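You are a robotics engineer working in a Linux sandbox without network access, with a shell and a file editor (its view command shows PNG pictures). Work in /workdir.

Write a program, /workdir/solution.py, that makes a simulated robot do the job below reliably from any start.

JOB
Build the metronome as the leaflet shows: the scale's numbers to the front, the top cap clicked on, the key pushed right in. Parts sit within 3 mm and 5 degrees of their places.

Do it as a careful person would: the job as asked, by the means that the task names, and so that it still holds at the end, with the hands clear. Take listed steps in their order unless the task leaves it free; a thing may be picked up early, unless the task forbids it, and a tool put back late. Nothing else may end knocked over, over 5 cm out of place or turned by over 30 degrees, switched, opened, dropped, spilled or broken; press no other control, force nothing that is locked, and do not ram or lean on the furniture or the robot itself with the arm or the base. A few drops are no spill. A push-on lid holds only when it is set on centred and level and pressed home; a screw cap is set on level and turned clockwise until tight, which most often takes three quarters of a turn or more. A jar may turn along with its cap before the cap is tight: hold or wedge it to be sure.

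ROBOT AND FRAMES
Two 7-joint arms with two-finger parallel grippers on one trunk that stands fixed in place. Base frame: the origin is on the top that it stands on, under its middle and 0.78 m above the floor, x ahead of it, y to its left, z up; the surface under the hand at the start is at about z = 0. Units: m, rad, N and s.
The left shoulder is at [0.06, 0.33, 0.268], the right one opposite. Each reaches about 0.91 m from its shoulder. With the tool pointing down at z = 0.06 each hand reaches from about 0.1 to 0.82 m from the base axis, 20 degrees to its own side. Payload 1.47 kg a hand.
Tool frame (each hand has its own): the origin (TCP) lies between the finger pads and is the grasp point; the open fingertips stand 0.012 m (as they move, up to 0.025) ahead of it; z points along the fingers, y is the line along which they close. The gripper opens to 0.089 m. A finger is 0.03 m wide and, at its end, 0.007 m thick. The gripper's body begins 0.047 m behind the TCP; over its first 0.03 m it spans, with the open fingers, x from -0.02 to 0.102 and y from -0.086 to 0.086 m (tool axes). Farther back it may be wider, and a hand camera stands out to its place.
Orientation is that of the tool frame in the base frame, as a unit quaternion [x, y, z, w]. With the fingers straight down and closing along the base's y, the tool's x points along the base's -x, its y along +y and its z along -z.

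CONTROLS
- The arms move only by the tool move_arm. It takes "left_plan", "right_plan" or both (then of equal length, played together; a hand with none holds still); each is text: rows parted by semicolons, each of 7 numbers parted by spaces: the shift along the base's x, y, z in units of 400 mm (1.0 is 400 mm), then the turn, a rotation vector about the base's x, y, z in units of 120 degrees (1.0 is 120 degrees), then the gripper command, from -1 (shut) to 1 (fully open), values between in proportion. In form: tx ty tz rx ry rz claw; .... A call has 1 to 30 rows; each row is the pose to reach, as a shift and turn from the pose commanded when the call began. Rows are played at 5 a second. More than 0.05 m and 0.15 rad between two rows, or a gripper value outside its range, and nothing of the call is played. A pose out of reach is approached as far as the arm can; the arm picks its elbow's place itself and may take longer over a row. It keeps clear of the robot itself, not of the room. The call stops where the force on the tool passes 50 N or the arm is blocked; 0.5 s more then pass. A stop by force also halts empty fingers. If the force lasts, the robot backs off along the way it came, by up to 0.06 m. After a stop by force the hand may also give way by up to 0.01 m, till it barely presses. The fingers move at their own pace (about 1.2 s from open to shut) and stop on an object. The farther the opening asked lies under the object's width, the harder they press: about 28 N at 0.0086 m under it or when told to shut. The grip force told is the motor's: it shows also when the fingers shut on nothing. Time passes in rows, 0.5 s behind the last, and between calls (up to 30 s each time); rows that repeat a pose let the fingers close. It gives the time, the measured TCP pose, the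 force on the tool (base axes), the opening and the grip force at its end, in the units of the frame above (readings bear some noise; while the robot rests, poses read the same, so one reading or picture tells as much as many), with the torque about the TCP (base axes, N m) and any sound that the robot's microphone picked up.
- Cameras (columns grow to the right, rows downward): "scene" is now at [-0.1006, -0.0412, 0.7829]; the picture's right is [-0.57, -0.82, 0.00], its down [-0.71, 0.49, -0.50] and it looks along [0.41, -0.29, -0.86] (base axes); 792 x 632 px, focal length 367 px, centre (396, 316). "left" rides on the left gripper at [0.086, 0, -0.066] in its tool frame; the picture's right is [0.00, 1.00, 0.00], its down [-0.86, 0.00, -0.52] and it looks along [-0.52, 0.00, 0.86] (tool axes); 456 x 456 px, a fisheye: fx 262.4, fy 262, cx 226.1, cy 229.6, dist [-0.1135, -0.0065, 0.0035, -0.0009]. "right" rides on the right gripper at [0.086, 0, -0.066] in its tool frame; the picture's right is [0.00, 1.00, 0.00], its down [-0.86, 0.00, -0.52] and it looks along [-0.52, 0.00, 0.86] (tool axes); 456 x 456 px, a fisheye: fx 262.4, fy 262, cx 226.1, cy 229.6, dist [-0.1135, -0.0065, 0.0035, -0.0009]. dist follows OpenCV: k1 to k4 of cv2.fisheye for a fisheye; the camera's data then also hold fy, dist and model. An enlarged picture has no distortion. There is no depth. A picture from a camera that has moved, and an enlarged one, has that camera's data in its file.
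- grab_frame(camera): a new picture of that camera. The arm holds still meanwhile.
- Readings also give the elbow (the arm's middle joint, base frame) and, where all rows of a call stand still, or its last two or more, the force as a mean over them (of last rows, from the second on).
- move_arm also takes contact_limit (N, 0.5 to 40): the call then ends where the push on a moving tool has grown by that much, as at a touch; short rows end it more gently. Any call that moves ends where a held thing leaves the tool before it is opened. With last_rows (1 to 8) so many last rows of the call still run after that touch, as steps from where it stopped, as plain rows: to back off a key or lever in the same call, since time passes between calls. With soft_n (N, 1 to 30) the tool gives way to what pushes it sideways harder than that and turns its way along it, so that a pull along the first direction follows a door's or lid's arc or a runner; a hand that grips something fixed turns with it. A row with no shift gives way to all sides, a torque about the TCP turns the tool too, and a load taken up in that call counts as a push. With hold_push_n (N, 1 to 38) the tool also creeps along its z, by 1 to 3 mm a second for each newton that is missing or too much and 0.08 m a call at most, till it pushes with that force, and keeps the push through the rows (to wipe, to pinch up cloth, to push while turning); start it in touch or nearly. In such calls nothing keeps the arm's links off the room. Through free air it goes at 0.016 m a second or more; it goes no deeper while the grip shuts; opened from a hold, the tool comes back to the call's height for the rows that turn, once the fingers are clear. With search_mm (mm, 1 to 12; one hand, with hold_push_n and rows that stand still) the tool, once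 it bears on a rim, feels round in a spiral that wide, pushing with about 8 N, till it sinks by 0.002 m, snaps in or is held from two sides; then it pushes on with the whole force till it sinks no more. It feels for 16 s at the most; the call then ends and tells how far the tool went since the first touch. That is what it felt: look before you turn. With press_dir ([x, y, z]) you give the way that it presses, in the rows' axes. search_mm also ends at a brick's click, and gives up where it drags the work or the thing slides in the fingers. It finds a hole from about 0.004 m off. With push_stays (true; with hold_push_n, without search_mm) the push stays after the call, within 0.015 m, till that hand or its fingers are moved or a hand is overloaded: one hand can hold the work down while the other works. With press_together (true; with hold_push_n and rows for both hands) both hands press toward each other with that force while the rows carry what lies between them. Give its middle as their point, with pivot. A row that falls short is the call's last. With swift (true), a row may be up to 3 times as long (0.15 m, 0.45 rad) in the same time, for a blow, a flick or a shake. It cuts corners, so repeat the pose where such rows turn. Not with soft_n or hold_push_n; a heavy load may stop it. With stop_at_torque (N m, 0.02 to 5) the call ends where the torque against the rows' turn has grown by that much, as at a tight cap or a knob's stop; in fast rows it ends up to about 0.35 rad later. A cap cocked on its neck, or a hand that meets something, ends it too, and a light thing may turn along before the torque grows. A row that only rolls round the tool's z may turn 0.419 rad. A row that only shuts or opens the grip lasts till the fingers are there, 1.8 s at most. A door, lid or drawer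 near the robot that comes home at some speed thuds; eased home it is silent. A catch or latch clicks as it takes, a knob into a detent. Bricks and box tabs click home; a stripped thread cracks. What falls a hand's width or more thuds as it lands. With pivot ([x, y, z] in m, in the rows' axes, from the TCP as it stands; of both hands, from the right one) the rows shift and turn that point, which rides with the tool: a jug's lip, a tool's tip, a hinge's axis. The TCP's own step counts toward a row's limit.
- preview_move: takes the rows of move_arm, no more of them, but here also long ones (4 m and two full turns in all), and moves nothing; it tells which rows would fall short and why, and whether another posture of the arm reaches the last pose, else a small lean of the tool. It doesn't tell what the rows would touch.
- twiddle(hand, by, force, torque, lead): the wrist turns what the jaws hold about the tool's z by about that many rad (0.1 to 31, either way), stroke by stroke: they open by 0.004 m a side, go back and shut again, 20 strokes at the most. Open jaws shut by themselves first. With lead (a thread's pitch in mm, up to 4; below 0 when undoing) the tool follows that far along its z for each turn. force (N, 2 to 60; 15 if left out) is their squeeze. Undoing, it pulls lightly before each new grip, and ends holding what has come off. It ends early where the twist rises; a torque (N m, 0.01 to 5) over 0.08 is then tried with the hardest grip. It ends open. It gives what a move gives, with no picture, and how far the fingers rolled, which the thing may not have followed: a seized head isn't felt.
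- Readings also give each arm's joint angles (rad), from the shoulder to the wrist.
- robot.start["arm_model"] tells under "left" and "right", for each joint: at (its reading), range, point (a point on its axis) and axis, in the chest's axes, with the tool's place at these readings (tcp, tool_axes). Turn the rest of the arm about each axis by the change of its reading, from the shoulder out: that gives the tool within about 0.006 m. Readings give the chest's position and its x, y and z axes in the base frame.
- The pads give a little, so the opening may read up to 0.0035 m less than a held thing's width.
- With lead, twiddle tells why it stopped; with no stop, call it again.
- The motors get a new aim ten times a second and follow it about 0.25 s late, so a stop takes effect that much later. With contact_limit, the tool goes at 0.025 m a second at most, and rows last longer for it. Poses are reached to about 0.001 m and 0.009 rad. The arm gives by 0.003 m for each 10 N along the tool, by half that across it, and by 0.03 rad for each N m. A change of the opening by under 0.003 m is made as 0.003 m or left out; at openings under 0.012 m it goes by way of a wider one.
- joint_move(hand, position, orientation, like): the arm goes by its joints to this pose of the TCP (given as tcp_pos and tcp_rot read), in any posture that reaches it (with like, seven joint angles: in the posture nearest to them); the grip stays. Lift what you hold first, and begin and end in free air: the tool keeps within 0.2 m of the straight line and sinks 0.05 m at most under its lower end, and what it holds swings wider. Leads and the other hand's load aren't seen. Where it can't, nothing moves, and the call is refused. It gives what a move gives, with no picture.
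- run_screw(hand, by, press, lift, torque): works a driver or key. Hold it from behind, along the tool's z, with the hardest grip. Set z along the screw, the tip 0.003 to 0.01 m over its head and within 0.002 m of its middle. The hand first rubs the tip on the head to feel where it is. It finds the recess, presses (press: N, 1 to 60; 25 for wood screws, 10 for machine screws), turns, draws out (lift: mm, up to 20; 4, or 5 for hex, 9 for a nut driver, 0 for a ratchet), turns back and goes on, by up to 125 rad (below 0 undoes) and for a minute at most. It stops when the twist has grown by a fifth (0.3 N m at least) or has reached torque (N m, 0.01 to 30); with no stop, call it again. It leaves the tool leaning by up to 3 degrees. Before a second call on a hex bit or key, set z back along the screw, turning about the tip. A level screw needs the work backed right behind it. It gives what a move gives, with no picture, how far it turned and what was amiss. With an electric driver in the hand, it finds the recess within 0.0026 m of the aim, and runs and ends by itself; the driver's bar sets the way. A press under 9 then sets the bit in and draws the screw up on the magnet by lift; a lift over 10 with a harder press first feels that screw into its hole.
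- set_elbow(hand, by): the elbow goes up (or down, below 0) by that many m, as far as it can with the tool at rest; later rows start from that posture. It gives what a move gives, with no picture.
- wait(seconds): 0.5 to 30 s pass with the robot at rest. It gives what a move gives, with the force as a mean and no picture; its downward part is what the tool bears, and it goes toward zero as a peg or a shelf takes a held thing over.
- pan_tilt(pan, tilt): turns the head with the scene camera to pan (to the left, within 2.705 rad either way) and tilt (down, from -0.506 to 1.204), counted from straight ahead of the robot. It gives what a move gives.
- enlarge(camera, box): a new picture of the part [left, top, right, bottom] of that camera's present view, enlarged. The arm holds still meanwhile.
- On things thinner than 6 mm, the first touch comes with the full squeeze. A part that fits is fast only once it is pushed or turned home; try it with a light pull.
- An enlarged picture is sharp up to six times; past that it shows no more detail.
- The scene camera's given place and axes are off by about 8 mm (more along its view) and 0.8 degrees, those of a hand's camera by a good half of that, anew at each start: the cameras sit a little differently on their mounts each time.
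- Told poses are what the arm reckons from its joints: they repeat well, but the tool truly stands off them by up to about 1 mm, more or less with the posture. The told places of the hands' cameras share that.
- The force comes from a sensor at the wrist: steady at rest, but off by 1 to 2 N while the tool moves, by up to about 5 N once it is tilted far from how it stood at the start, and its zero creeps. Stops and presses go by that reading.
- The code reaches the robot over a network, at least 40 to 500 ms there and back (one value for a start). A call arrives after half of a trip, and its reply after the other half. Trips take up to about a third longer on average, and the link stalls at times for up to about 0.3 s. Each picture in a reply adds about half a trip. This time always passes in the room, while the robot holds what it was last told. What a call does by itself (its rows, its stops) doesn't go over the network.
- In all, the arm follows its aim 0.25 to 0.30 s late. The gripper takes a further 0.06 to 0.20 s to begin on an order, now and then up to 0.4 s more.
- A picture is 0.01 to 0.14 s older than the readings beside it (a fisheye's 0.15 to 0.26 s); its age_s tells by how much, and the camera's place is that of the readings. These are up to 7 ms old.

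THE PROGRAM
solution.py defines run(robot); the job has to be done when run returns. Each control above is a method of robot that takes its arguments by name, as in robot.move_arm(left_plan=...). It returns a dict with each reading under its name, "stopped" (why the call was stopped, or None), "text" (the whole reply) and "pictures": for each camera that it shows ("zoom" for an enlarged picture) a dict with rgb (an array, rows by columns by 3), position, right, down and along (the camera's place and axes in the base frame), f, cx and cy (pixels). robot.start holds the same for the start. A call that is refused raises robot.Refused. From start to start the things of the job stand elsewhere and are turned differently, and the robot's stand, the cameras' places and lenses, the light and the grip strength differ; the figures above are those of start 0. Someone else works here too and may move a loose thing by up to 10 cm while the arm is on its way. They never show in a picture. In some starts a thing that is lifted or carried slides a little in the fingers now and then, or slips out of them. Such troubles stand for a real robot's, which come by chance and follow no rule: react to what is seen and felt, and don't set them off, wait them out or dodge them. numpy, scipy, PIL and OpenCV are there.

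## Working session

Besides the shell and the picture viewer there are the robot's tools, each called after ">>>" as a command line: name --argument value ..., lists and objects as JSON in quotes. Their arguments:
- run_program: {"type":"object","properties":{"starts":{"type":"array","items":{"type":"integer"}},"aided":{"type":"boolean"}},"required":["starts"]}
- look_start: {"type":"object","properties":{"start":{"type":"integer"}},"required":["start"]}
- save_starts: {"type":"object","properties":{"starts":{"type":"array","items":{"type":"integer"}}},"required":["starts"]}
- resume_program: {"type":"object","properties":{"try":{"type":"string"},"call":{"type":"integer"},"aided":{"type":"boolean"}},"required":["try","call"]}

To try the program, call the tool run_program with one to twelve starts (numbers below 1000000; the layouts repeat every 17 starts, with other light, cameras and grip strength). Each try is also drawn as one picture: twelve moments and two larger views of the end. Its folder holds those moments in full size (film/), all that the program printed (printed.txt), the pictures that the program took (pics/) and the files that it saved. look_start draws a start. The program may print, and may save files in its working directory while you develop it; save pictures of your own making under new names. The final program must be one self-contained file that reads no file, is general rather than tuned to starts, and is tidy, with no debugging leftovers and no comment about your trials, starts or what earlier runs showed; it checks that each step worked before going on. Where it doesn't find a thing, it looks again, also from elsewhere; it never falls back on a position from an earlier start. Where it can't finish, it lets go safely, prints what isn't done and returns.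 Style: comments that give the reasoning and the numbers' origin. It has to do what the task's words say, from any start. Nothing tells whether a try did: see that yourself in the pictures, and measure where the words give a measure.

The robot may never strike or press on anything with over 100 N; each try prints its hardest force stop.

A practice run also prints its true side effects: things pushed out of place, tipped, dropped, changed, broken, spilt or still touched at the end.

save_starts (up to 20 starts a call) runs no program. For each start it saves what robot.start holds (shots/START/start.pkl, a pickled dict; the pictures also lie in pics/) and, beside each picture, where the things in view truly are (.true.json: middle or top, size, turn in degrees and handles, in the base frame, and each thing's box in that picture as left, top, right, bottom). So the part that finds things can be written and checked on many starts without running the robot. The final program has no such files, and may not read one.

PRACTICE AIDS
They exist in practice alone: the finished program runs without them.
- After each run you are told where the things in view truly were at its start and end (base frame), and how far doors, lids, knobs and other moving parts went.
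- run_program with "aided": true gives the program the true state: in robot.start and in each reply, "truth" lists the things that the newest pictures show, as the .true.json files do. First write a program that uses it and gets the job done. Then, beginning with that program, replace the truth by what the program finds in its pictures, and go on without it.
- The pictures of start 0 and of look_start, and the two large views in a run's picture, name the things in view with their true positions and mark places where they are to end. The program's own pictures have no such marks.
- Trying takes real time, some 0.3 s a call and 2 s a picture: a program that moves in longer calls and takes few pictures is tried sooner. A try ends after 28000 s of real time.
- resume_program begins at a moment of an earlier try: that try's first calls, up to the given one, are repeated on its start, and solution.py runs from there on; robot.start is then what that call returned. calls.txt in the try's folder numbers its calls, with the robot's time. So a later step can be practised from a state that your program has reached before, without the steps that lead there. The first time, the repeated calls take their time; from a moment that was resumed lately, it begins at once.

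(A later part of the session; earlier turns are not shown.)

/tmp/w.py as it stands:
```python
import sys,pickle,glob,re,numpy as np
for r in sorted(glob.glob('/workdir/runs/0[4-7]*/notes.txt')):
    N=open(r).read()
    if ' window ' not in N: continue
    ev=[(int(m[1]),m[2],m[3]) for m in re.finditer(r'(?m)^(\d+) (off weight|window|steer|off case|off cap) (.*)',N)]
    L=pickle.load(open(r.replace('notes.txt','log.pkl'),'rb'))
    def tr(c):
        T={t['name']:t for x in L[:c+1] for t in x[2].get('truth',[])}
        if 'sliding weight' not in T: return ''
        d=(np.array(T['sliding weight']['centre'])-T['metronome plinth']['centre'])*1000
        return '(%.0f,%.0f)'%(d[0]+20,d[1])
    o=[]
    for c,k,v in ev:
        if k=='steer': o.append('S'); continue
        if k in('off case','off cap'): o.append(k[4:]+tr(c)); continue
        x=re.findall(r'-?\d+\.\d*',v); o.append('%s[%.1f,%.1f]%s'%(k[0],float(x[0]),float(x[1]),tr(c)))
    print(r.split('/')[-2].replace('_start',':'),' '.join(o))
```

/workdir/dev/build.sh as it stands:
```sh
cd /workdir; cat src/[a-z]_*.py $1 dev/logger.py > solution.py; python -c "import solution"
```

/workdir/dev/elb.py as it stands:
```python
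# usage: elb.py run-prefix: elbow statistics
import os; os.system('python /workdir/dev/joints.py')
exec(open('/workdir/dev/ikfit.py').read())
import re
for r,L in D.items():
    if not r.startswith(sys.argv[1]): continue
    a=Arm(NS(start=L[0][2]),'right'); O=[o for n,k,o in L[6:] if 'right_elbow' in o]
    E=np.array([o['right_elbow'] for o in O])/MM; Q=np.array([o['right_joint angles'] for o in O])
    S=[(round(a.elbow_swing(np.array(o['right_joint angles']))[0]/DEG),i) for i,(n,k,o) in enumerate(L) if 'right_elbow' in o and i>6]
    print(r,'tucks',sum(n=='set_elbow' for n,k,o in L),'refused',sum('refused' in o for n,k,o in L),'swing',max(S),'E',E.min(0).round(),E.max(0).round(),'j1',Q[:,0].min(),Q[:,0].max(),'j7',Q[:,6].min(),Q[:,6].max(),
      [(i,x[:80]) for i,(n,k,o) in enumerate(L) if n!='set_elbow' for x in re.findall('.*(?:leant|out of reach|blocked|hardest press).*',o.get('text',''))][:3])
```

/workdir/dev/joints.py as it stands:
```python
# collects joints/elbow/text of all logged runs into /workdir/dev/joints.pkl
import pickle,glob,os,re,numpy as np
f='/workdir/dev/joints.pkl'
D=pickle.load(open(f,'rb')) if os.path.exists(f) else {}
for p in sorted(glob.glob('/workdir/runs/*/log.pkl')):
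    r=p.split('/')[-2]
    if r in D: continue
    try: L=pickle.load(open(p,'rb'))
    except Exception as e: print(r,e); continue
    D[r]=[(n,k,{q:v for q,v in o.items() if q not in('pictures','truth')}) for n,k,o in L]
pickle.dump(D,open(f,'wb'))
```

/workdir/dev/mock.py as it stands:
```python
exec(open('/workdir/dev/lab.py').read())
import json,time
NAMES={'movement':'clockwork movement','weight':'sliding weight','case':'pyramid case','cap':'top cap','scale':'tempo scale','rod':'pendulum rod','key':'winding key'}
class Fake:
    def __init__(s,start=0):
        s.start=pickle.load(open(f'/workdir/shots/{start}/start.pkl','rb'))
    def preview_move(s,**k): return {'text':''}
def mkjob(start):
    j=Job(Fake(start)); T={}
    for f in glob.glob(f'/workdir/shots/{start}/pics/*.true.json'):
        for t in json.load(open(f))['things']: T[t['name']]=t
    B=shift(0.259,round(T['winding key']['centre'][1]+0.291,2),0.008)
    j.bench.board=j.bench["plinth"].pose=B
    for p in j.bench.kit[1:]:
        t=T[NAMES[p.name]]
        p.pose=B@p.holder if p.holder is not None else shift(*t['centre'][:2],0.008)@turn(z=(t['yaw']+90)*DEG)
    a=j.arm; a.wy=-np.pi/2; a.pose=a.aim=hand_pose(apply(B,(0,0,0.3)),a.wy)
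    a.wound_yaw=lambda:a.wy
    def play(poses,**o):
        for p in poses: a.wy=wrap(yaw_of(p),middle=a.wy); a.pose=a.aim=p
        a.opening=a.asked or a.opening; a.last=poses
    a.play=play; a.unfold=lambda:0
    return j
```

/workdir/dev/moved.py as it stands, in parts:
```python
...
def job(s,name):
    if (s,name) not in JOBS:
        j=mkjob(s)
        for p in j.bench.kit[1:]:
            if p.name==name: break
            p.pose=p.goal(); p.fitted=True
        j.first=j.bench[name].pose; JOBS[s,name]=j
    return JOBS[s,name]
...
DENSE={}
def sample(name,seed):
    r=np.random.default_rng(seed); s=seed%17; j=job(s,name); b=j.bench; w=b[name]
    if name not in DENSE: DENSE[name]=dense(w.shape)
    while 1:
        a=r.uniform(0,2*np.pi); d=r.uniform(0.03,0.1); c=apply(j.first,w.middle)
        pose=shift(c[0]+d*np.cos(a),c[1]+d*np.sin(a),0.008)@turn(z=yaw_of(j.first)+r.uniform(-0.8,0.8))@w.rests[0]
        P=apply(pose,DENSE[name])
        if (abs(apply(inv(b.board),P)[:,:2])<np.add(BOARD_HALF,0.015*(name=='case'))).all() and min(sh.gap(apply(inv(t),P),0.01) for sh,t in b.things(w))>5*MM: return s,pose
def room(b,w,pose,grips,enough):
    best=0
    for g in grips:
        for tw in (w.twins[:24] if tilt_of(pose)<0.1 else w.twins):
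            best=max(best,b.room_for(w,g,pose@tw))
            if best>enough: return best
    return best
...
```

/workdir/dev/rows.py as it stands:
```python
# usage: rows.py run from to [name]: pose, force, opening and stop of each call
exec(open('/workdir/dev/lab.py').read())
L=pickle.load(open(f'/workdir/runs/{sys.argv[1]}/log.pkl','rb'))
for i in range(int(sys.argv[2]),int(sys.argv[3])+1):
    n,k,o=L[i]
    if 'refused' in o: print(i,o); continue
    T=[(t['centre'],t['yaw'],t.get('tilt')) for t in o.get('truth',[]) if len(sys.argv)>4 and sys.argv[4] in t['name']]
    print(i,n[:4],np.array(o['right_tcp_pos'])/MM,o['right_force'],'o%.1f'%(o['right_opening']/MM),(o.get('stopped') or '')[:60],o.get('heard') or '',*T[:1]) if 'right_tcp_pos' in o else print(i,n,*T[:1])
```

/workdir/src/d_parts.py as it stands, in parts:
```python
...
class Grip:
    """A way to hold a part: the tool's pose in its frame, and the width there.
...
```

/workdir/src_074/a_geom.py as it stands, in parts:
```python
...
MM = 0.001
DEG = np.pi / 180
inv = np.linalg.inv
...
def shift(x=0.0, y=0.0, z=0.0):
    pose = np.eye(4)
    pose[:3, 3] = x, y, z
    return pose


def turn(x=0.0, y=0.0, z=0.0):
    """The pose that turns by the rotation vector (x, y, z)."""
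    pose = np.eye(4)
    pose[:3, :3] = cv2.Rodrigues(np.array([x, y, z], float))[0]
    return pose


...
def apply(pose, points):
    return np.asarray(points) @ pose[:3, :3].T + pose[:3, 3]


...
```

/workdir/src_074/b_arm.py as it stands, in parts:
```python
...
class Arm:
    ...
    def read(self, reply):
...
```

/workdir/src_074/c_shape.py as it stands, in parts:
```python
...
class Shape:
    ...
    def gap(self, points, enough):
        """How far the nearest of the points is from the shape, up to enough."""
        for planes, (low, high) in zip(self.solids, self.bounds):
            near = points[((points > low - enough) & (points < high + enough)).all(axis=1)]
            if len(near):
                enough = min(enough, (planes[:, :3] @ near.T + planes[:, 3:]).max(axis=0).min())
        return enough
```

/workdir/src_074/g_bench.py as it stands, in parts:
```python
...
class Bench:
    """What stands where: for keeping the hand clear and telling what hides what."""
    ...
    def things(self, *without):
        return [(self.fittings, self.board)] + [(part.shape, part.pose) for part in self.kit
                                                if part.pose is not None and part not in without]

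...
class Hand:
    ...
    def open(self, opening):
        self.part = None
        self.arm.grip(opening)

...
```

View /tmp/m.png

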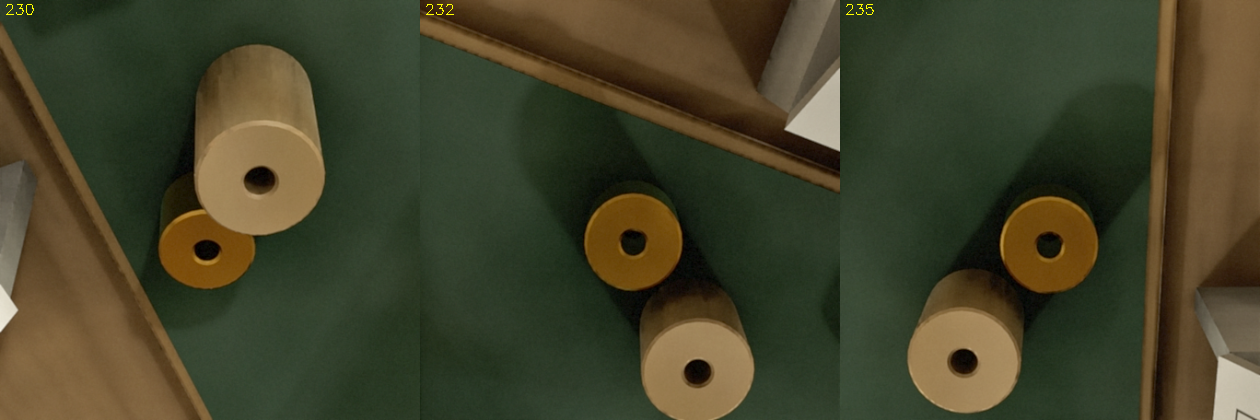

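```bash
cd /workdir && cat > dev/cover3.py <<'EOF'
exec(open('/workdir/dev/moved.py').read())
name='weight'
C=[(l,s,c) for c in (-12,12,-22,22) for l in (0,-12,12) for s in (0,-8,8)]
def G(l,s,c):
    g=Grip((0,0,10),21,0,l,s); g.pose=shift(z=0.01)@turn(x=c*DEG)@shift(z=-0.01)@g.pose; return g
def samp(i):
    if i<1000: return sample(name,i)
    r=np.random.default_rng(i); s=i%17; b=job(s,name).bench; w=b[name]; sample(name,0)
    while 1:
        pose=b.board@shift(r.uniform(-.077,.077),r.uniform(-.13,.25)); P=apply(pose,DENSE[name])
        if min(sh.gap(apply(inv(t),P),0.01) for sh,t in b.things(w))>0.5*MM: return s,pose
def cov(i):
    s,pose=samp(i); b=job(s,name).bench; w=b[name]
    if room(b,w,pose,w.grips,3*MM)>3*MM: return None
    return [room(b,w,pose,[G(*c)],3*MM)>3*MM for c in C]
S=list(range(1200))
with Pool(2) as P: R=P.map(cov,S,8)
I=np.array([i for i,r in zip(S,R) if r]); M=np.array([r for r in R if r]); print((I<1000).sum(),(I>=1000).sum(),'bad;',M[I<1000].any(1).sum(),M[I>=1000].any(1).sum(),'coverable')
for i,m in zip(I,M):
    if not m.any(): b=job(i%17,name).bench; print('(%d,%d)'%tuple(apply(inv(b.board)@samp(i)[1],b[name].middle)[:2]/MM),end=' ')
print()
while M.any():
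    k=M.sum(0).argmax(); print(C[k],M[:,k].sum()); M=M[~M[:,k]]
EOF
time python dev/cover3.py
```

```text
24 64 bad; 8 12 coverable
(76,162) (74,74) (71,185) (66,172) (69,98) (70,177) (68,179) (72,174) (65,187) (74,160) (67,190) (68,170) (73,104) (74,143) (72,196) (76,140) (-76,-80) (64,182) (74,38) (76,141) (64,107) (73,-68) (-26,-92) (50,167) (-51,-91) (-73,-121) (76,-97) (64,-83) (-70,-69) (74,-97) (62,-117) (71,175) (-55,-106) (76,-52) (76,220) (76,5) (65,-108) (68,224) (52,-110) (20,-74) (51,-73) (-73,16) (-39,-99) (63,72) (59,-103) (-9,-81) (72,-111) (76,46) (-71,50) (73,-37) (-54,-121) (73,-69) (70,-74) (-8,-107) (69,65) (-42,-93) (71,-41) (-39,-76) (3,-72) (70,-105) (-7,-105) (46,-92) (70,20) (-50,-112) (65,-109) (71,-41) (74,183) (73,23) 
(0, 8, -12) 10
(0, -8, -12) 5
(-12, 0, -12) 2
(0, 0, 12) 2
(-12, 0, 12) 1
real	2m53.002s
user	5m25.895s
sys	0m0.276s
```

```bash
cd /workdir && cat > dev/x_force.py <<'EOF'

_takes=Bench.takes; _pick=np.random.default_rng().integers(3)
def _tk(s,part,pose,grips):
    if part.name=='movement' and part.tries==1 and pose is part.pose:
        new=[g for g in part.grips if g.kind[1:]==(-25,9) and g.kind[0][0]==(-2 if _pick==0 else -9)]
        if list(_takes(s,part,pose,new)): grips=new
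    return _takes(s,part,pose,grips)
Bench.takes=_tk
EOF
sh dev/build.sh dev/x_force.py
```

```text
(no output)
```

>>> run_program --starts '[3033,3027,3032,1012,572,3007]' --aided true

```text
start 3033: the program ran to its end; ended at 904 s after 447 calls; force stops 0; side effects: none; picture: runs/077_start3033/film.png
truly, at the start (base frame, m): clockwork movement middle [0.22, -0.185, 0.028], turned -82.0 degrees; tempo scale middle [0.309, -0.175, 0.083], turned -90.0 degrees; pendulum rod middle [0.302, -0.103, 0.086], turned -90.0 degrees; sliding weight middle [0.312, -0.214, 0.016], turned -173.0 degrees; pyramid case middle [0.216, -0.479, 0.1], turned 80.0 degrees; winding key middle [0.211, -0.601, 0.022], turned -90.0 degrees; top cap middle [0.296, -0.595, 0.022], turned -90.0 degrees; mug middle [0.588, -0.119, 0.588], turned -95.0 degrees; rechargeable battery middle [0.562, 0.127, 0.547], turned -75.0 degrees; desk calculator seven button middle [0.546, -0.265, 0.561], slid to -0.0 (shut 0.0, open 0.003); desk calculator eight button middle [0.572, -0.26, 0.561], slid to -0.0 (shut 0.0, open 0.003); desk calculator four button middle [0.551, -0.29, 0.561], slid to -0.0 (shut 0.0, open 0.003); desk calculator nine button middle [0.597, -0.255, 0.561], slid to -0.0 (shut 0.0, open 0.003); desk calculator middle [0.588, -0.275, 0.549], turned 11.0 degrees; desk calculator five button middle [0.577, -0.285, 0.561], slid to -0.0 (shut 0.0, open 0.003); desk calculator one button middle [0.556, -0.316, 0.561], slid to -0.0 (shut 0.0, open 0.003)
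truly, at the end (base frame, m): clockwork movement middle [0.258, -0.309, 0.044], turned -92.0 degrees; tempo scale middle [0.255, -0.309, 0.127], turned -92.0 degrees; pendulum rod middle [0.239, -0.311, 0.115], turned -106.0 degrees; sliding weight middle [0.239, -0.311, 0.135], turned -25.0 degrees; pyramid case middle [0.26, -0.308, 0.116], turned -90.0 degrees; winding key middle [0.255, -0.353, 0.047], turned -91.0 degrees; top cap middle [0.248, -0.308, 0.219], turned -90.0 degrees; ultrasonic cleaner lid middle [0.497, -0.66, 0.124], turned to -0.0 degrees (shut 0.0, open 100.0); rechargeable battery middle [0.562, 0.127, 0.547], turned -75.0 degrees; ultrasonic cleaner start button middle [0.407, -0.72, 0.048], slid to -0.0 (shut 0.0, open 0.003); ultrasonic cleaner middle [0.478, -0.66, 0.06], turned -90.0 degrees; leaflet middle [0.45, -0.31, 0.154], turned -90.0 degrees; metronome plinth middle [0.26, -0.31, 0.023], turned -90.0 degrees; battery tester middle [0.587, 0.049, 0.563], turned 2.0 degrees; project board middle [0.259, -0.31, 0.019], turned -90.0 degrees; silver bangle middle [0.28, -0.82, 0.006], turned 0.0 degrees
truly, parts that move: desk calculator seven button slides from 0 (shut) to 3 (open) mm: -0 at the start, -0 to -0 on the way, -0 at the end; desk calculator eight button slides from 0 (shut) to 3 (open) mm: -0 at the start, -0 to -0 on the way, -0 at the end; desk calculator four button slides from 0 (shut) to 3 (open) mm: -0 at the start, -0 to -0 on the way, -0 at the end; desk calculator nine button slides from 0 (shut) to 3 (open) mm: -0 at the start, -0 to -0 on the way, -0 at the end; desk calculator five button slides from 0 (shut) to 3 (open) mm: -0 at the start, -0 to -0 on the way, -0 at the end; desk calculator one button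 slides from 0 (shut) to 3 (open) mm: -0 at the start, -0 to -0 on the way, -0 at the end; ultrasonic cleaner start button slides from 0 (shut) to 3 (open) mm: -0 at the start, -0 to -0 on the way, -0 at the end; ultrasonic cleaner lid turns from 0 (shut) to 100 (open) degrees: -0 at the start, -0 to -0 on the way, -0 at the end
Trying again: the movement slipped out of the fingers.
Trying again: the case slipped out of the fingers.
The metronome is built.

start 3027: the program ran to its end; ended at 759 s after 415 calls; force stops 0; side effects: none; picture: runs/077_start3027/film.png
truly, at the start (base frame, m): clockwork movement middle [0.219, -0.02, 0.028], turned -85.0 degrees; tempo scale middle [0.309, -0.175, 0.083], turned -90.0 degrees; pendulum rod middle [0.302, -0.103, 0.086], turned -90.0 degrees; sliding weight middle [0.214, -0.165, 0.016], turned 12.0 degrees; pyramid case middle [0.196, -0.472, 0.1], turned 40.0 degrees; winding key middle [0.211, -0.601, 0.022], turned -90.0 degrees; top cap middle [0.296, -0.595, 0.022], turned -90.0 degrees; mug middle [0.588, -0.119, 0.588], turned -95.0 degrees; silver bangle middle [0.28, -0.82, 0.006], turned 0.0 degrees; bench lamp middle [0.501, 0.01, 0.228], turned -90.0 degrees; desk calculator middle [0.594, -0.287, 0.549], turned 3.0 degrees; ultrasonic cleaner start button middle [0.407, -0.72, 0.048], slid to -0.0 (shut 0.0, open 0.003); running medal middle [0.36, -0.83, 0.003], turned 0.0 degrees; denim patch middle [0.263, -0.996, 0.001], its own corners [[0.198, -1.065, 0.001], [0.326, -1.058, 0.005], [0.325, -0.931, 0.001], [0.197, -0.937, 0.001]], 100% lying open
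truly, at the end (base frame, m): clockwork movement middle [0.258, -0.308, 0.044], turned -92.0 degrees; tempo scale middle [0.256, -0.309, 0.127], turned -92.0 degrees; pendulum rod middle [0.24, -0.31, 0.115], turned -104.0 degrees; sliding weight middle [0.24, -0.31, 0.135], turned -25.0 degrees; pyramid case middle [0.259, -0.309, 0.116], turned -90.0 degrees; winding key middle [0.255, -0.352, 0.047], turned -91.0 degrees; top cap middle [0.247, -0.309, 0.219], turned -90.0 degrees; ultrasonic cleaner lid middle [0.497, -0.66, 0.124], turned to -0.0 degrees (shut 0.0, open 100.0); ultrasonic cleaner start button middle [0.407, -0.72, 0.048], slid to -0.0 (shut 0.0, open 0.003); ultrasonic cleaner middle [0.478, -0.66, 0.06], turned -90.0 degrees; leaflet middle [0.45, -0.31, 0.154], turned -90.0 degrees; metronome plinth middle [0.26, -0.309, 0.023], turned -90.0 degrees; project board middle [0.259, -0.31, 0.019], turned -90.0 degrees; silver bangle middle [0.28, -0.82, 0.006], turned 0.0 degrees; battery tester middle [0.59, 0.036, 0.563], turned 0.0 degrees; battery tester contact spring middle [0.569, 0.008, 0.574], slid to -0.0 (shut 0.0, open 0.002)
truly, parts that move: ultrasonic cleaner start button slides from 0 (shut) to 3 (open) mm: -0 at the start, -0 to -0 on the way, -0 at the end; ultrasonic cleaner lid turns from 0 (shut) to 100 (open) degrees: -0 at the start, -0 to -0 on the way, -0 at the end; bench lamp switch slides from 0 (shut) to 2 (open) mm: -0 at the start, -0 to -0 on the way, -0 at the end; battery tester contact spring slides from 0 (shut) to 2 (open) mm: -0 at the start, -0 to -0 on the way, -0 at the end
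The metronome is built.

start 3032: the program ran to its end; ended at 685 s after 337 calls; force stops 0; side effects: none; picture: runs/077_start3032/film.png
truly, at the start (base frame, m): clockwork movement middle [0.233, -0.176, 0.028], turned -55.0 degrees; tempo scale middle [0.309, -0.175, 0.083], turned -90.0 degrees; pendulum rod middle [0.302, -0.103, 0.086], turned -90.0 degrees; sliding weight middle [0.285, -0.066, 0.016], turned 147.0 degrees; pyramid case middle [0.272, -0.485, 0.1], turned -96.0 degrees; winding key middle [0.212, -0.601, 0.022], turned -90.0 degrees; top cap middle [0.294, -0.609, 0.022], turned 99.0 degrees; mug middle [0.588, -0.119, 0.588], turned -95.0 degrees; desk calculator seven button middle [0.546, -0.265, 0.561], slid to -0.0 (shut 0.0, open 0.003); desk calculator eight button middle [0.572, -0.26, 0.561], slid to -0.0 (shut 0.0, open 0.003); desk calculator four button middle [0.551, -0.29, 0.561], slid to -0.0 (shut 0.0, open 0.003); desk calculator nine button middle [0.597, -0.255, 0.561], slid to -0.0 (shut 0.0, open 0.003); desk calculator middle [0.588, -0.275, 0.549], turned 11.0 degrees; desk calculator five button middle [0.577, -0.285, 0.561], slid to -0.0 (shut 0.0, open 0.003); desk calculator one button middle [0.556, -0.316, 0.561], slid to -0.0 (shut 0.0, open 0.003); desk calculator divide button middle [0.623, -0.25, 0.561], slid to -0.0 (shut 0.0, open 0.003)
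truly, at the end (base frame, m): clockwork movement middle [0.258, -0.309, 0.044], turned -92.0 degrees; tempo scale middle [0.255, -0.308, 0.127], turned -92.0 degrees; pendulum rod middle [0.24, -0.31, 0.115], turned -106.0 degrees; sliding weight middle [0.24, -0.311, 0.135], turned 56.0 degrees; pyramid case middle [0.258, -0.309, 0.116], turned -90.0 degrees; winding key middle [0.255, -0.353, 0.047], turned -90.0 degrees; top cap middle [0.246, -0.309, 0.219], turned 90.0 degrees; ultrasonic cleaner lid middle [0.497, -0.66, 0.124], turned to -0.0 degrees (shut 0.0, open 100.0); ultrasonic cleaner start button middle [0.407, -0.72, 0.048], slid to -0.0 (shut 0.0, open 0.003); ultrasonic cleaner middle [0.478, -0.66, 0.06], turned -90.0 degrees; leaflet middle [0.45, -0.31, 0.154], turned -90.0 degrees; metronome plinth middle [0.26, -0.31, 0.023], turned -90.0 degrees; project board middle [0.259, -0.31, 0.019], turned -90.0 degrees; silver bangle middle [0.28, -0.82, 0.006], turned 0.0 degrees; running medal middle [0.36, -0.83, 0.003], turned 0.0 degrees; buttons jar middle [0.55, -0.56, 0.584], turned -143.0 degrees
truly, parts that move: desk calculator seven button slides from 0 (shut) to 3 (open) mm: -0 at the start, -0 to -0 on the way, -0 at the end; desk calculator eight button slides from 0 (shut) to 3 (open) mm: -0 at the start, -0 to -0 on the way, -0 at the end; desk calculator four button slides from 0 (shut) to 3 (open) mm: -0 at the start, -0 to -0 on the way, -0 at the end; desk calculator nine button slides from 0 (shut) to 3 (open) mm: -0 at the start, -0 to -0 on the way, -0 at the end; desk calculator five button slides from 0 (shut) to 3 (open) mm: -0 at the start, -0 to -0 on the way, -0 at the end; desk calculator one button slides from 0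 (shut) to 3 (open) mm: -0 at the start, -0 to -0 on the way, -0 at the end; desk calculator divide button slides from 0 (shut) to 3 (open) mm: -0 at the start, -0 to -0 on the way, -0 at the end; ultrasonic cleaner start button slides from 0 (shut) to 3 (open) mm: -0 at the start, -0 to -0 on the way, -0 at the end
The metronome is built.

start 1012: the program ran to its end; ended at 687 s after 331 calls; force stops 0; side effects: none; picture: runs/077_start1012/film.png
truly, at the start (base frame, m): clockwork movement middle [0.256, -0.204, 0.028], turned -174.0 degrees; tempo scale middle [0.309, -0.175, 0.083], turned -90.0 degrees; pendulum rod middle [0.302, -0.103, 0.086], turned -90.0 degrees; sliding weight middle [0.197, -0.015, 0.016], turned 99.0 degrees; pyramid case middle [0.272, -0.485, 0.1], turned -96.0 degrees; winding key middle [0.212, -0.601, 0.022], turned -90.0 degrees; top cap middle [0.297, -0.595, 0.022], turned -90.0 degrees; cell phone middle [0.589, 0.045, 0.545], turned -71.0 degrees; mug middle [0.588, -0.119, 0.588], turned -95.0 degrees; battery tester middle [0.584, 0.068, 0.563], turned 12.0 degrees; desk calculator seven button middle [0.559, -0.268, 0.561], slid to -0.0 (shut 0.0, open 0.003); desk calculator eight button middle [0.585, -0.265, 0.561], slid to -0.0 (shut 0.0, open 0.003); desk calculator four button middle [0.562, -0.294, 0.561], slid to -0.0 (shut 0.0, open 0.003); silver bangle middle [0.28, -0.82, 0.006], turned 0.0 degrees; desk calculator middle [0.6, -0.282, 0.549], turned 5.0 degrees; desk calculator five button middle [0.588, -0.291, 0.561], slid to -0.0 (shut 0.0, open 0.003)
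truly, at the end (base frame, m): clockwork movement middle [0.258, -0.308, 0.044], turned -92.0 degrees; tempo scale middle [0.256, -0.308, 0.127], turned -92.0 degrees; pendulum rod middle [0.24, -0.31, 0.115], turned -107.0 degrees; sliding weight middle [0.241, -0.31, 0.135], turned 36.0 degrees; pyramid case middle [0.259, -0.308, 0.116], turned -90.0 degrees; winding key middle [0.254, -0.352, 0.047], turned -91.0 degrees; top cap middle [0.246, -0.308, 0.219], turned -90.0 degrees; ultrasonic cleaner lid middle [0.497, -0.66, 0.124], turned to -0.0 degrees (shut 0.0, open 100.0); ultrasonic cleaner start button middle [0.407, -0.72, 0.048], slid to -0.0 (shut 0.0, open 0.003); ultrasonic cleaner middle [0.478, -0.66, 0.06], turned -90.0 degrees; leaflet middle [0.45, -0.31, 0.154], turned -90.0 degrees; battery tester middle [0.584, 0.068, 0.563], turned 12.0 degrees; metronome plinth middle [0.26, -0.309, 0.023], turned -90.0 degrees; battery tester contact spring middle [0.569, 0.036, 0.574], slid to -0.0 (shut 0.0, open 0.002); cell phone middle [0.589, 0.045, 0.545], turned -71.0 degrees; project board middle [0.259, -0.31, 0.019], turned -90.0 degrees
truly, parts that move: desk calculator seven button slides from 0 (shut) to 3 (open) mm: -0 at the start, -0 to -0 on the way, -0 at the end; desk calculator eight button slides from 0 (shut) to 3 (open) mm: -0 at the start, -0 to -0 on the way, -0 at the end; desk calculator four button slides from 0 (shut) to 3 (open) mm: -0 at the start, -0 to -0 on the way, -0 at the end; desk calculator five button slides from 0 (shut) to 3 (open) mm: -0 at the start, -0 to -0 on the way, -0 at the end; ultrasonic cleaner start button slides from 0 (shut) to 3 (open) mm: -0 at the start, -0 to -0 on the way, -0 at the end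; desk calculator one button slides from 0 (shut) to 3 (open) mm: -0 at the start, -0 to -0 on the way, -0 at the end; ultrasonic cleaner lid turns from 0 (shut) to 100 (open) degrees: -0 at the start, -0 to -0 on the way, -0 at the end; desk calculator clear button slides from 0 (shut) to 3 (open) mm: -0 at the start, -0 to -0 on the way, -0 at the end
The metronome is built.

start 572: the program ran to its end; ended at 679 s after 347 calls; force stops 0; side effects: none; picture: runs/077_start572/film.png
truly, at the start (base frame, m): clockwork movement middle [0.22, -0.135, 0.028], turned -82.0 degrees; tempo scale middle [0.309, -0.125, 0.083], turned -90.0 degrees; pendulum rod middle [0.302, -0.053, 0.086], turned -90.0 degrees; sliding weight middle [0.231, -0.041, 0.016], turned 40.0 degrees; pyramid case middle [0.264, -0.396, 0.1], turned -177.0 degrees; winding key middle [0.211, -0.551, 0.022], turned -90.0 degrees; top cap middle [0.31, -0.546, 0.022], turned 47.0 degrees; leaflet middle [0.45, -0.26, 0.154], turned -90.0 degrees; ultrasonic cleaner lid middle [0.497, -0.61, 0.124], turned to -0.0 degrees (shut 0.0, open 100.0); rechargeable battery middle [0.531, -0.398, 0.547], turned -125.0 degrees; ultrasonic cleaner middle [0.478, -0.61, 0.06], turned -90.0 degrees; metronome plinth middle [0.259, -0.26, 0.023], turned -90.0 degrees; buttons jar middle [0.55, -0.51, 0.584], turned -143.0 degrees; ultrasonic cleaner start button middle [0.407, -0.67, 0.048], slid to -0.0 (shut 0.0, open 0.003); mug middle [0.588, -0.069, 0.588], turned -95.0 degrees; project board middle [0.259, -0.26, 0.019], turned -90.0 degrees
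truly, at the end (base frame, m): clockwork movement middle [0.258, -0.258, 0.044], turned -92.0 degrees; tempo scale middle [0.255, -0.258, 0.127], turned -92.0 degrees; pendulum rod middle [0.24, -0.26, 0.115], turned -106.0 degrees; sliding weight middle [0.239, -0.261, 0.135], turned -7.0 degrees; pyramid case middle [0.26, -0.258, 0.116], turned -90.0 degrees; winding key middle [0.254, -0.302, 0.047], turned -92.0 degrees; top cap middle [0.247, -0.258, 0.219], turned 89.0 degrees; ultrasonic cleaner lid middle [0.497, -0.61, 0.124], turned to -0.0 degrees (shut 0.0, open 100.0); ultrasonic cleaner start button middle [0.407, -0.67, 0.048], slid to -0.0 (shut 0.0, open 0.003); rechargeable battery middle [0.599, 0.193, 0.547], turned -113.0 degrees; ultrasonic cleaner middle [0.478, -0.61, 0.06], turned -90.0 degrees; leaflet middle [0.45, -0.26, 0.154], turned -90.0 degrees; metronome plinth middle [0.26, -0.259, 0.023], turned -90.0 degrees; project board middle [0.259, -0.26, 0.019], turned -90.0 degrees; battery tester middle [0.591, 0.108, 0.563], turned -1.0 degrees; silver bangle middle [0.28, -0.77, 0.006], turned 0.0 degrees
truly, parts that move: ultrasonic cleaner lid turns from 0 (shut) to 100 (open) degrees: -0 at the start, -0 to -0 on the way, -0 at the end; ultrasonic cleaner start button slides from 0 (shut) to 3 (open) mm: -0 at the start, -0 to -0 on the way, -0 at the end; desk calculator clear button slides from 0 (shut) to 3 (open) mm: -0 at the start, -0 to -0 on the way, -0 at the end; battery tester test button slides from 0 (shut) to 3 (open) mm: -0 at the start, -0 to -0 on the way, -0 at the end; desk calculator one button slides from 0 (shut) to 3 (open) mm: -0 at the start, -0 to -0 on the way, -0 at the end; desk calculator four button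 slides from 0 (shut) to 3 (open) mm: -0 at the start, -0 to -0 on the way, -0 at the end; desk calculator seven button slides from 0 (shut) to 3 (open) mm: -0 at the start, -0 to -0 on the way, -0 at the end; desk calculator eight button slides from 0 (shut) to 3 (open) mm: -0 at the start, -0 to -0 on the way, -0 at the end
The rod leans so that the weight seems 3.3 mm off its place.
The metronome is built.

start 3007: the program ran to its end; ended at 810 s after 377 calls; force stops 0; side effects: none; picture: runs/077_start3007/film.png
truly, at the start (base frame, m): clockwork movement middle [0.258, -0.047, 0.028], turned -159.0 degrees; tempo scale middle [0.309, -0.175, 0.083], turned -90.0 degrees; pendulum rod middle [0.302, -0.103, 0.086], turned -90.0 degrees; sliding weight middle [0.264, -0.199, 0.016], turned -72.0 degrees; pyramid case middle [0.265, -0.463, 0.1], turned 80.0 degrees; winding key middle [0.212, -0.601, 0.022], turned -90.0 degrees; top cap middle [0.297, -0.595, 0.022], turned -90.0 degrees; mug middle [0.588, -0.119, 0.588], turned -95.0 degrees; desk calculator seven button middle [0.546, -0.265, 0.561], slid to -0.0 (shut 0.0, open 0.003); desk calculator eight button middle [0.572, -0.26, 0.561], slid to -0.0 (shut 0.0, open 0.003); desk calculator four button middle [0.551, -0.29, 0.561], slid to -0.0 (shut 0.0, open 0.003); desk calculator nine button middle [0.597, -0.255, 0.561], slid to -0.0 (shut 0.0, open 0.003); desk calculator middle [0.588, -0.275, 0.549], turned 11.0 degrees; desk calculator five button middle [0.577, -0.285, 0.561], slid to -0.0 (shut 0.0, open 0.003); bench lamp middle [0.501, 0.01, 0.228], turned -90.0 degrees; desk calculator divide button middle [0.623, -0.25, 0.561], slid to -0.0 (shut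 0.0, open 0.003)
truly, at the end (base frame, m): clockwork movement middle [0.258, -0.308, 0.044], turned -92.0 degrees; tempo scale middle [0.255, -0.308, 0.127], turned -92.0 degrees; pendulum rod middle [0.24, -0.309, 0.115], turned -108.0 degrees; sliding weight middle [0.239, -0.31, 0.135], turned -106.0 degrees; pyramid case middle [0.259, -0.309, 0.116], turned -90.0 degrees; winding key middle [0.255, -0.352, 0.046], turned -91.0 degrees; top cap middle [0.246, -0.309, 0.219], turned -90.0 degrees; ultrasonic cleaner lid middle [0.497, -0.66, 0.124], turned to -0.0 degrees (shut 0.0, open 100.0); ultrasonic cleaner start button middle [0.407, -0.72, 0.048], slid to -0.0 (shut 0.0, open 0.003); ultrasonic cleaner middle [0.478, -0.66, 0.06], turned -90.0 degrees; rechargeable battery middle [0.6, 0.109, 0.547], turned -82.0 degrees; leaflet middle [0.45, -0.31, 0.154], turned -90.0 degrees; metronome plinth middle [0.26, -0.309, 0.023], turned -90.0 degrees; project board middle [0.259, -0.309, 0.019], turned -90.0 degrees; battery tester middle [0.585, 0.037, 0.563], turned 5.0 degrees; silver bangle middle [0.28, -0.82, 0.006], turned 0.0 degrees
truly, parts that move: desk calculator seven button slides from 0 (shut) to 3 (open) mm: -0 at the start, -0 to -0 on the way, -0 at the end; desk calculator eight button slides from 0 (shut) to 3 (open) mm: -0 at the start, -0 to -0 on the way, -0 at the end; desk calculator four button slides from 0 (shut) to 3 (open) mm: -0 at the start, -0 to -0 on the way, -0 at the end; desk calculator nine button slides from 0 (shut) to 3 (open) mm: -0 at the start, -0 to -0 on the way, -0 at the end; desk calculator five button slides from 0 (shut) to 3 (open) mm: -0 at the start, -0 to -0 on the way, -0 at the end; desk calculator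 divide button slides from 0 (shut) to 3 (open) mm: -0 at the start, -0 to -0 on the way, -0 at the end; ultrasonic cleaner start button slides from 0 (shut) to 3 (open) mm: -0 at the start, -0 to -0 on the way, -0 at the end; ultrasonic cleaner lid turns from 0 (shut) to 100 (open) degrees: -0 at the start, -0 to -0 on the way, -0 at the end
The metronome is built.
```

```bash
cd /workdir && ls runs | tail -8 && python /tmp/w.py | tail -6; for r in runs/077_*; do echo $r; grep -n -E '== movement|held movement|TROUBLE|SLID' $r/notes.txt | cut -c1-150 | head -12; done; diff <(cat src_074/*) <(cat src/*)
```

```text
075_start3033
076_start3025
077_start1012
077_start3007
077_start3027
077_start3032
077_start3033
077_start572
077:1012 o[0.8,-0.8](1,-1) case(1,-1) cap(1,-1) w[1.0,-1.2](1,-1)
077:3007 o[2.2,-1.1](3,-1) o[-0.5,-2.0](-0,-2) case(-0,-2) cap(-0,-2) w[-0.6,-2.4](-1,-1)
077:3027 o[-1.1,-2.1](-1,-3) o[-0.2,-2.5](-0,-3) o[-0.4,-3.0](-1,-3) o[-0.7,-2.1](-1,-2) case(-1,-2) cap(-1,-2) w[-0.1,-0.6](-0,-1)
077:3032 o[-0.3,-1.3](-1,-2) case(-1,-2) cap(-1,-2) w[-0.2,-1.3](-0,-1)
077:3033 o[-0.0,-2.7](-0,-3) o[-0.0,-2.4](-0,-2) case(-0,-2) cap(-1,-2) w[-0.1,-1.9](-1,-1)
077:572 o[1.0,-2.5](-0,-3) o[0.1,-1.9](-0,-2) case(-1,-2) cap(-1,-2) w[-2.4,-2.3](-1,-2)
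runs/077_start1012
28:35 == movement 39 False [-40.0 140.0 0.0 0.0 -0.0 60.0]
31:43 held movement [0.6 -0.3 -0.2 -0.3 0.1 -0.5] 0.75 0.74
34:47 held movement [0.0 -0.1 -0.0 0.6 -0.1 -0.1] 0.77 0.77
37:51 == movement 0 False False
40:59 held movement [0.3 -1.1 -0.2 -0.2 0.2 -0.1] 0.75 0.75
41:62 held movement [-0.3 -0.0 -4.1 0.0 2.9 0.3] 0.69 0.71
runs/077_start3007
30:39 == movement 62 False [-40.0 260.0 -0.0 -0.0 -0.0 -0.0]
33:48 held movement [-0.1 -0.2 0.3 0.5 0.4 -0.5] 0.75 0.74
36:53 held movement [-0.1 0.8 -0.3 -1.0 0.0 0.1] 0.71 0.70
39:57 == movement 0 False False
46:68 held movement [0.3 -0.0 -0.1 -0.0 0.1 -0.1] 0.69 0.69
47:71 held movement [-0.3 0.1 -0.0 0.0 0.3 0.1] 0.70 0.71
61:96 SLID
runs/077_start3027
26:31 == movement 62 False [-40.0 300.0 0.0 0.0 -0.0 -0.0]
29:40 held movement [-0.7 0.2 0.2 -0.0 0.0 -0.2] 0.73 0.73
30:42 held movement [0.0 0.2 0.0 0.3 -0.0 -0.0] 0.74 0.74
33:46 == movement 0 False False
36:54 held movement [-0.0 -0.7 0.1 -0.1 0.3 0.1] 0.72 0.72
37:57 held movement [-0.3 -0.1 -0.1 0.0 0.6 0.2] 0.74 0.74
runs/077_start3032
26:31 == movement 63 False [-40.0 140.0 -0.0 0.0 -0.0 60.0]
31:41 held movement [0.5 -0.4 0.2 0.0 0.2 0.4] 0.77 0.77
32:43 held movement [-0.0 -0.1 0.0 -0.3 0.1 -0.1] 0.80 0.80
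35:47 == movement 0 False False
38:55 held movement [0.3 -1.3 -0.0 -0.1 -0.1 0.1] 0.74 0.74
39:58 held movement [-0.7 -0.0 -0.2 0.1 0.8 0.3] 0.73 0.74
runs/077_start3033
26:31 == movement 63 False [-40.0 140.0 0.0 0.0 -0.0 60.0]
29:39 held movement [-0.5 -0.3 -0.2 0.4 0.2 0.1] 0.75 0.75
35:44 TROUBLE the movement slipped out of the fingers
55:68 == movement 0 False False
58:76 held movement [0.5 -0.0 0.1 -0.2 0.2 -0.0] 0.76 0.76
59:79 held movement [-0.4 0.1 -2.5 0.0 3.1 0.0] 0.74 0.77
154:258 TROUBLE the case slipped out of the fingers
198:336 SLID
runs/077_start572
25:31 == movement 15 False False
30:41 held movement [0.2 -0.2 -0.4 0.4 -0.4 0.3] 0.73 0.73
31:44 held movement [-0.3 0.6 0.4 -0.6 0.3 -0.8] 0.70 0.69
659a660,661
>         + grips_at((-9, 0, 31), 30, (-90, 90), (-25,), (9,), makeshift=True)
>         + grips_at((-2, 0, 31), 26, (0, 180), (-25,), (9,), makeshift=True)
676c678
<         + grips_at((0, 0, 10), 21, (0,), (0, -15, 15, -30, 30), (0, -7, 7))
---
>         + grips_at((0, 0, 10), 21, (0,), (0, -7, -15, 15, -30, 30), (0, -7, 7))
2030c2032,2033
<         first also a little to the front, so that the weight passes the scale.
---
>         first also a little to the front, so that the weight passes the scale. To
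>         lead it back from there, the weight goes on by its 0.5 mm of play on the rod.
2037c2040
<             return part.base.goal() @ turn(1.6 * DEG) @ part.seat
---
>             return part.base.goal() @ turn(1.6 * DEG, 0.3 * DEG) @ part.seat
2136c2139,2140
<         if part.name == "weight" and part.presses < 4 and norm(part.off_centre()) > 2.3 * MM:
---
>         # The key takes a little off a lean to the right, but nothing off one to the front or back.
>         if part.name == "weight" and part.presses < 4 and norm(part.off_centre() * (1.4, 1)) > 2.4 * MM:
```

```bash
cd /workdir && sed -n 26,36p runs/077_start3033/notes.txt | cut -c1-200; python dev/rows.py 077_start3033 38 44 | cut -c1-220; sed -n 148,156p runs/077_start3033/notes.txt | cut -c1-200; python dev/elb.py 077
```

```text
31 == movement 63 False [-40.0 140.0 0.0 0.0 -0.0 60.0]
33 see movement [0.6 -0.2 0.5 -0.1 -0.1 0.1] 0.83
36 see movement [-0.0 -0.0 0.2 0.0 -0.1 0.1] 0.74
39 held movement [-0.5 -0.3 -0.2 0.4 0.2 0.1] 0.75 0.75
40 elbow [50.1 0.2]
41 tucked [50.1 0.2] [1.3 -0.4 -0.1 3.0 -0.5 0.9 -0.6]
42 elbow [51.5 0.5]
43 tucked [51.5 0.5] [1.3 -0.6 -0.1 3.1 -0.7 0.9 -0.9]
44 stop stopped in row 1 (right hand): the held thing left the tool; the commanded pose is now the measured one
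44 TROUBLE the movement slipped out of the fingers
46 elbow [51.4 0.6]
38 move [ 207.7 -169.3   70.5] [0.2, -0.1, -1.7] o30.1  
39 enlarge
40 move [ 202.1 -169.    71.7] [0.4, 0.0, -1.5] o30.1  
41 set_ [ 201.9 -168.7   71.3] [0.3, -0.2, -1.6] o30.1  
42 move [ 198.7 -168.6   72.6] [0.1, -0.2, -1.6] o30.1  
43 set_ [ 198.5 -168.7   71.8] [0.4, 0.1, 0.0] o0.0  
44 move [ 198.5 -168.6   71.9] [0.3, 0.1, 0.1] o0.0 stopped in row 1 (right hand): the held thing left the tool; 
253 tucked [56.0 4.5] [-0.9 -0.9 0.2 2.8 0.1 1.3 2.4]
254 elbow [57.4 3.1]
255 tucked [57.3 3.2] [-0.9 -0.9 0.1 2.5 0.1 1.5 2.5]
256 elbow [59.0 2.4]
257 tucked [59.0 2.4] [-1.0 -0.8 0.1 2.2 0.1 1.8 2.5]
258 stop stopped in row 4 (right hand): the held thing left the tool; the commanded pose is now the measured one
258 TROUBLE the case slipped out of the fingers
260 elbow [52.8 1.2]
261 tucked [52.8 1.2] [-0.8 -0.8 0.1 2.1 0.1 1.8 2.2]
077_start1012 tucks 7 refused 0 swing (50, 322) E [-201. -583.  307.] [  69. -156.  565.] j1 -0.763 1.347 j7 -2.159 2.346 []
077_start3007 tucks 12 refused 0 swing (60, 51) E [-223. -593.  306.] [ 123. -143.  566.] j1 -0.745 1.726 j7 -2.361 2.934 []
077_start3027 tucks 16 refused 0 swing (79, 398) E [-207. -587.  311.] [  99. -102.  565.] j1 -1.417 1.304 j7 -2.248 2.367 []
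077_start3032 tucks 7 refused 0 swing (50, 32) E [-201. -590.  305.] [  90. -152.  565.] j1 -0.791 1.304 j7 -2.21 2.334 []
077_start3033 tucks 25 refused 0 swing (59, 257) E [-203. -589.  272.] [  95. -139.  565.] j1 -0.976 1.335 j7 -2.59 2.454 []
077_start572 tucks 3 refused 0 swing (51, 227) E [-186. -591.  277.] [  78. -162.  565.] j1 -0.698 1.365 j7 -2.087 2.555 []
```

```bash
cd /workdir && cat dev/elb.py; awk '$1>=378' runs/077_start3027/notes.txt | cut -c1-170 | head -40; python - <<'EOF'
import pickle,numpy as np
L=pickle.load(open('/workdir/runs/077_start3027/log.pkl','rb'))
for i in range(392,len(L)):
    n,k,o=L[i]
    if 'right_elbow' in o and n!='enlarge': print(i,n,np.round(o['right_tcp_pos'],3),np.round(o['right_elbow'],3),np.round(o['right_joint angles'],1))
EOF
```

```text
# usage: elb.py run-prefix: elbow statistics
import os; os.system('python /workdir/dev/joints.py')
exec(open('/workdir/dev/ikfit.py').read())
import re
for r,L in D.items():
    if not r.startswith(sys.argv[1]): continue
    a=Arm(NS(start=L[0][2]),'right'); O=[o for n,k,o in L[6:] if 'right_elbow' in o]
    E=np.array([o['right_elbow'] for o in O])/MM; Q=np.array([o['right_joint angles'] for o in O])
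    S=[(round(a.elbow_swing(np.array(o['right_joint angles']))[0]/DEG),i) for i,(n,k,o) in enumerate(L) if 'right_elbow' in o and i>6]
    print(r,'tucks',sum(n=='set_elbow' for n,k,o in L),'refused',sum('refused' in o for n,k,o in L),'swing',max(S),'E',E.min(0).round(),E.max(0).round(),'j1',Q[:,0].min(),Q[:,0].max(),'j7',Q[:,6].min(),Q[:,6].max(),
      [(i,x[:80]) for i,(n,k,o) in enumerate(L) if n!='set_elbow' for x in re.findall('.*(?:leant|out of reach|blocked|hardest press).*',o.get('text',''))][:3])
378 back 11.10 -2.16 9.59 -232.10
380 back 6.90 -4.87 7.10 -231.80
382 back 3.11 -5.11 5.40 -231.60
384 back 2.71 -3.48 2.40 -231.30
386 back 1.11 -1.56 2.50 -231.30
386 press 13.7:3 13.6:4 12.5:6 11.5:6 10.7:7 10.3:8 9.4:10 8.2:10 6.7:10 5.1:10 3.7:10 1.7:10 1.1:10 0.3:11 0.3:13 0.2:16 0.0:18 -0.1:15 -0.1:11 -0.6:7 -0.4:3 0.0:3 -0.0:
396 elbow [48.7 -30.5]
397 tucked [76.7 35.5] [-1.4 -1.0 0.5 2.7 0.6 1.7 0.6]
399 check plinth [-0.2 1.8 0.0 -0.0 0.2 0.0] 0.65
399 proud [-0.5 -0.2 -0.9 1.0 -0.6 -0.9] 0.51
399 check key [-0.3 -0.0 -0.8 1.1 -0.5 -1.2] 0.52
399 off key [-0.4 -0.0]
399 elbow [79.0 35.8]
400 tucked [65.3 10.3] [-1.1 -1.0 0.3 2.8 0.5 1.6 0.8]
401 elbow [69.5 9.2]
402 tucked [60.1 1.9] [-1.0 -1.1 0.1 2.6 0.4 1.8 1.1]
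404 elbow [60.1 1.9]
405 tucked [60.1 1.9] [-1.0 -1.1 0.1 2.6 0.4 1.8 1.1]
406 elbow [48.1 1.1]
407 tucked [48.3 1.1] [-0.8 -0.9 0.1 2.5 0.3 1.8 0.8]
410 proud [0.2 -1.7 1.0 -0.4 -0.2 -0.5] 0.69
410 check case [0.3 -1.0 -0.1 0.0 -0.2 -0.5] 0.69
413 window [-0.1 -0.6] 0.35
392 move_arm [ 0.254 -0.393  0.275] [-0.158 -0.473  0.413] [ 0.4 -1.2 -1.   2.5 -0.1  1.6 -1.7]
393 move_arm [ 0.278 -0.405  0.211] [-0.034 -0.258  0.541] [-0.6 -0.6  0.   2.6  0.3  1.4  0.6]
394 move_arm [ 0.278 -0.405  0.211] [-0.034 -0.258  0.541] [-0.6 -0.6  0.   2.6  0.3  1.4  0.6]
396 move_arm [ 0.246 -0.406  0.211] [-0.071 -0.194  0.499] [-0.8 -0.9  0.   2.8  0.3  1.4  0.9]
397 set_elbow [ 0.246 -0.406  0.211] [ 0.047 -0.113  0.471] [-1.4 -1.   0.5  2.7  0.6  1.7  0.6]
398 move_arm [ 0.24  -0.406  0.211] [ 0.048 -0.102  0.459] [-1.4 -1.   0.4  2.8  0.6  1.7  0.6]
400 set_elbow [ 0.24  -0.406  0.21 ] [-0.015 -0.133  0.478] [-1.1 -1.   0.3  2.8  0.5  1.6  0.8]
401 move_arm [ 0.229 -0.38   0.305] [-0.028 -0.113  0.451] [-1.1 -1.1  0.2  2.6  0.5  1.8  1. ]
402 set_elbow [ 0.229 -0.38   0.304] [-0.067 -0.139  0.457] [-1.  -1.1  0.1  2.6  0.4  1.8  1.1]
403 move_arm [ 0.229 -0.38   0.304] [-0.067 -0.138  0.457] [-1.  -1.1  0.1  2.6  0.4  1.8  1.1]
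405 set_elbow [ 0.229 -0.38   0.304] [-0.067 -0.138  0.457] [-1.  -1.1  0.1  2.6  0.4  1.8  1.1]
406 move_arm [ 0.228 -0.362  0.305] [-0.085 -0.189  0.487] [-0.8 -0.9  0.1  2.5  0.3  1.8  0.8]
407 set_elbow [ 0.228 -0.361  0.305] [-0.085 -0.189  0.486] [-0.8 -0.9  0.1  2.5  0.3  1.8  0.8]
408 move_arm [ 0.221 -0.266  0.304] [-0.13  -0.381  0.491] [ 0.3 -0.9  0.3  2.5 -0.1  1.8 -0.9]
409 move_arm [ 0.218 -0.243  0.305] [-0.13  -0.453  0.461] [ 0.6 -1.   0.2  2.6 -0.2  1.7 -1.4]
411 move_arm [ 0.254 -0.316  0.309] [-0.08  -0.531  0.437] [ 0.9 -1.1 -0.4  2.5 -0.3  1.7 -2.2]
414 move_arm [ 0.243 -0.493  0.294] [-0.137 -0.302  0.49 ] [-0.2 -0.9 -0.3  2.5 -0.3  1.5 -0.5]
415 move_arm [ 0.24  -0.56   0.288] [-0.07  -0.268  0.528] [-0.5 -0.7 -0.3  2.4 -0.2  1.4  0.3]
```

```bash
cd /workdir && cp -r src src_077 && python dev/final.py && cp solution.py dev/final_f.py && python -c "import solution" && grep -n -i -E 'open\(|truth|start [0-9]|trial|run [0-9]|debug|TODO|pickle' solution.py | cut -c1-140; grep -c '== movement 6[2-5]' runs/077_*/notes.txt
```

```text
2196 lines; longest 119 ; over 120: 0
1341:    def open(self, opening):
1347:        self.open(max(self.arm.opening + 0.006, 0.02))
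2028:        hand.open(hand.width + 3.5 * MM)
2047:        self.hand.open(self.hand.grip.opening)
2182:            self.hand.open(self.arm.opening + 0.01)
runs/077_start1012/notes.txt:0
runs/077_start3007/notes.txt:1
runs/077_start3027/notes.txt:1
runs/077_start3032/notes.txt:1
runs/077_start3033/notes.txt:1
runs/077_start572/notes.txt:0
```

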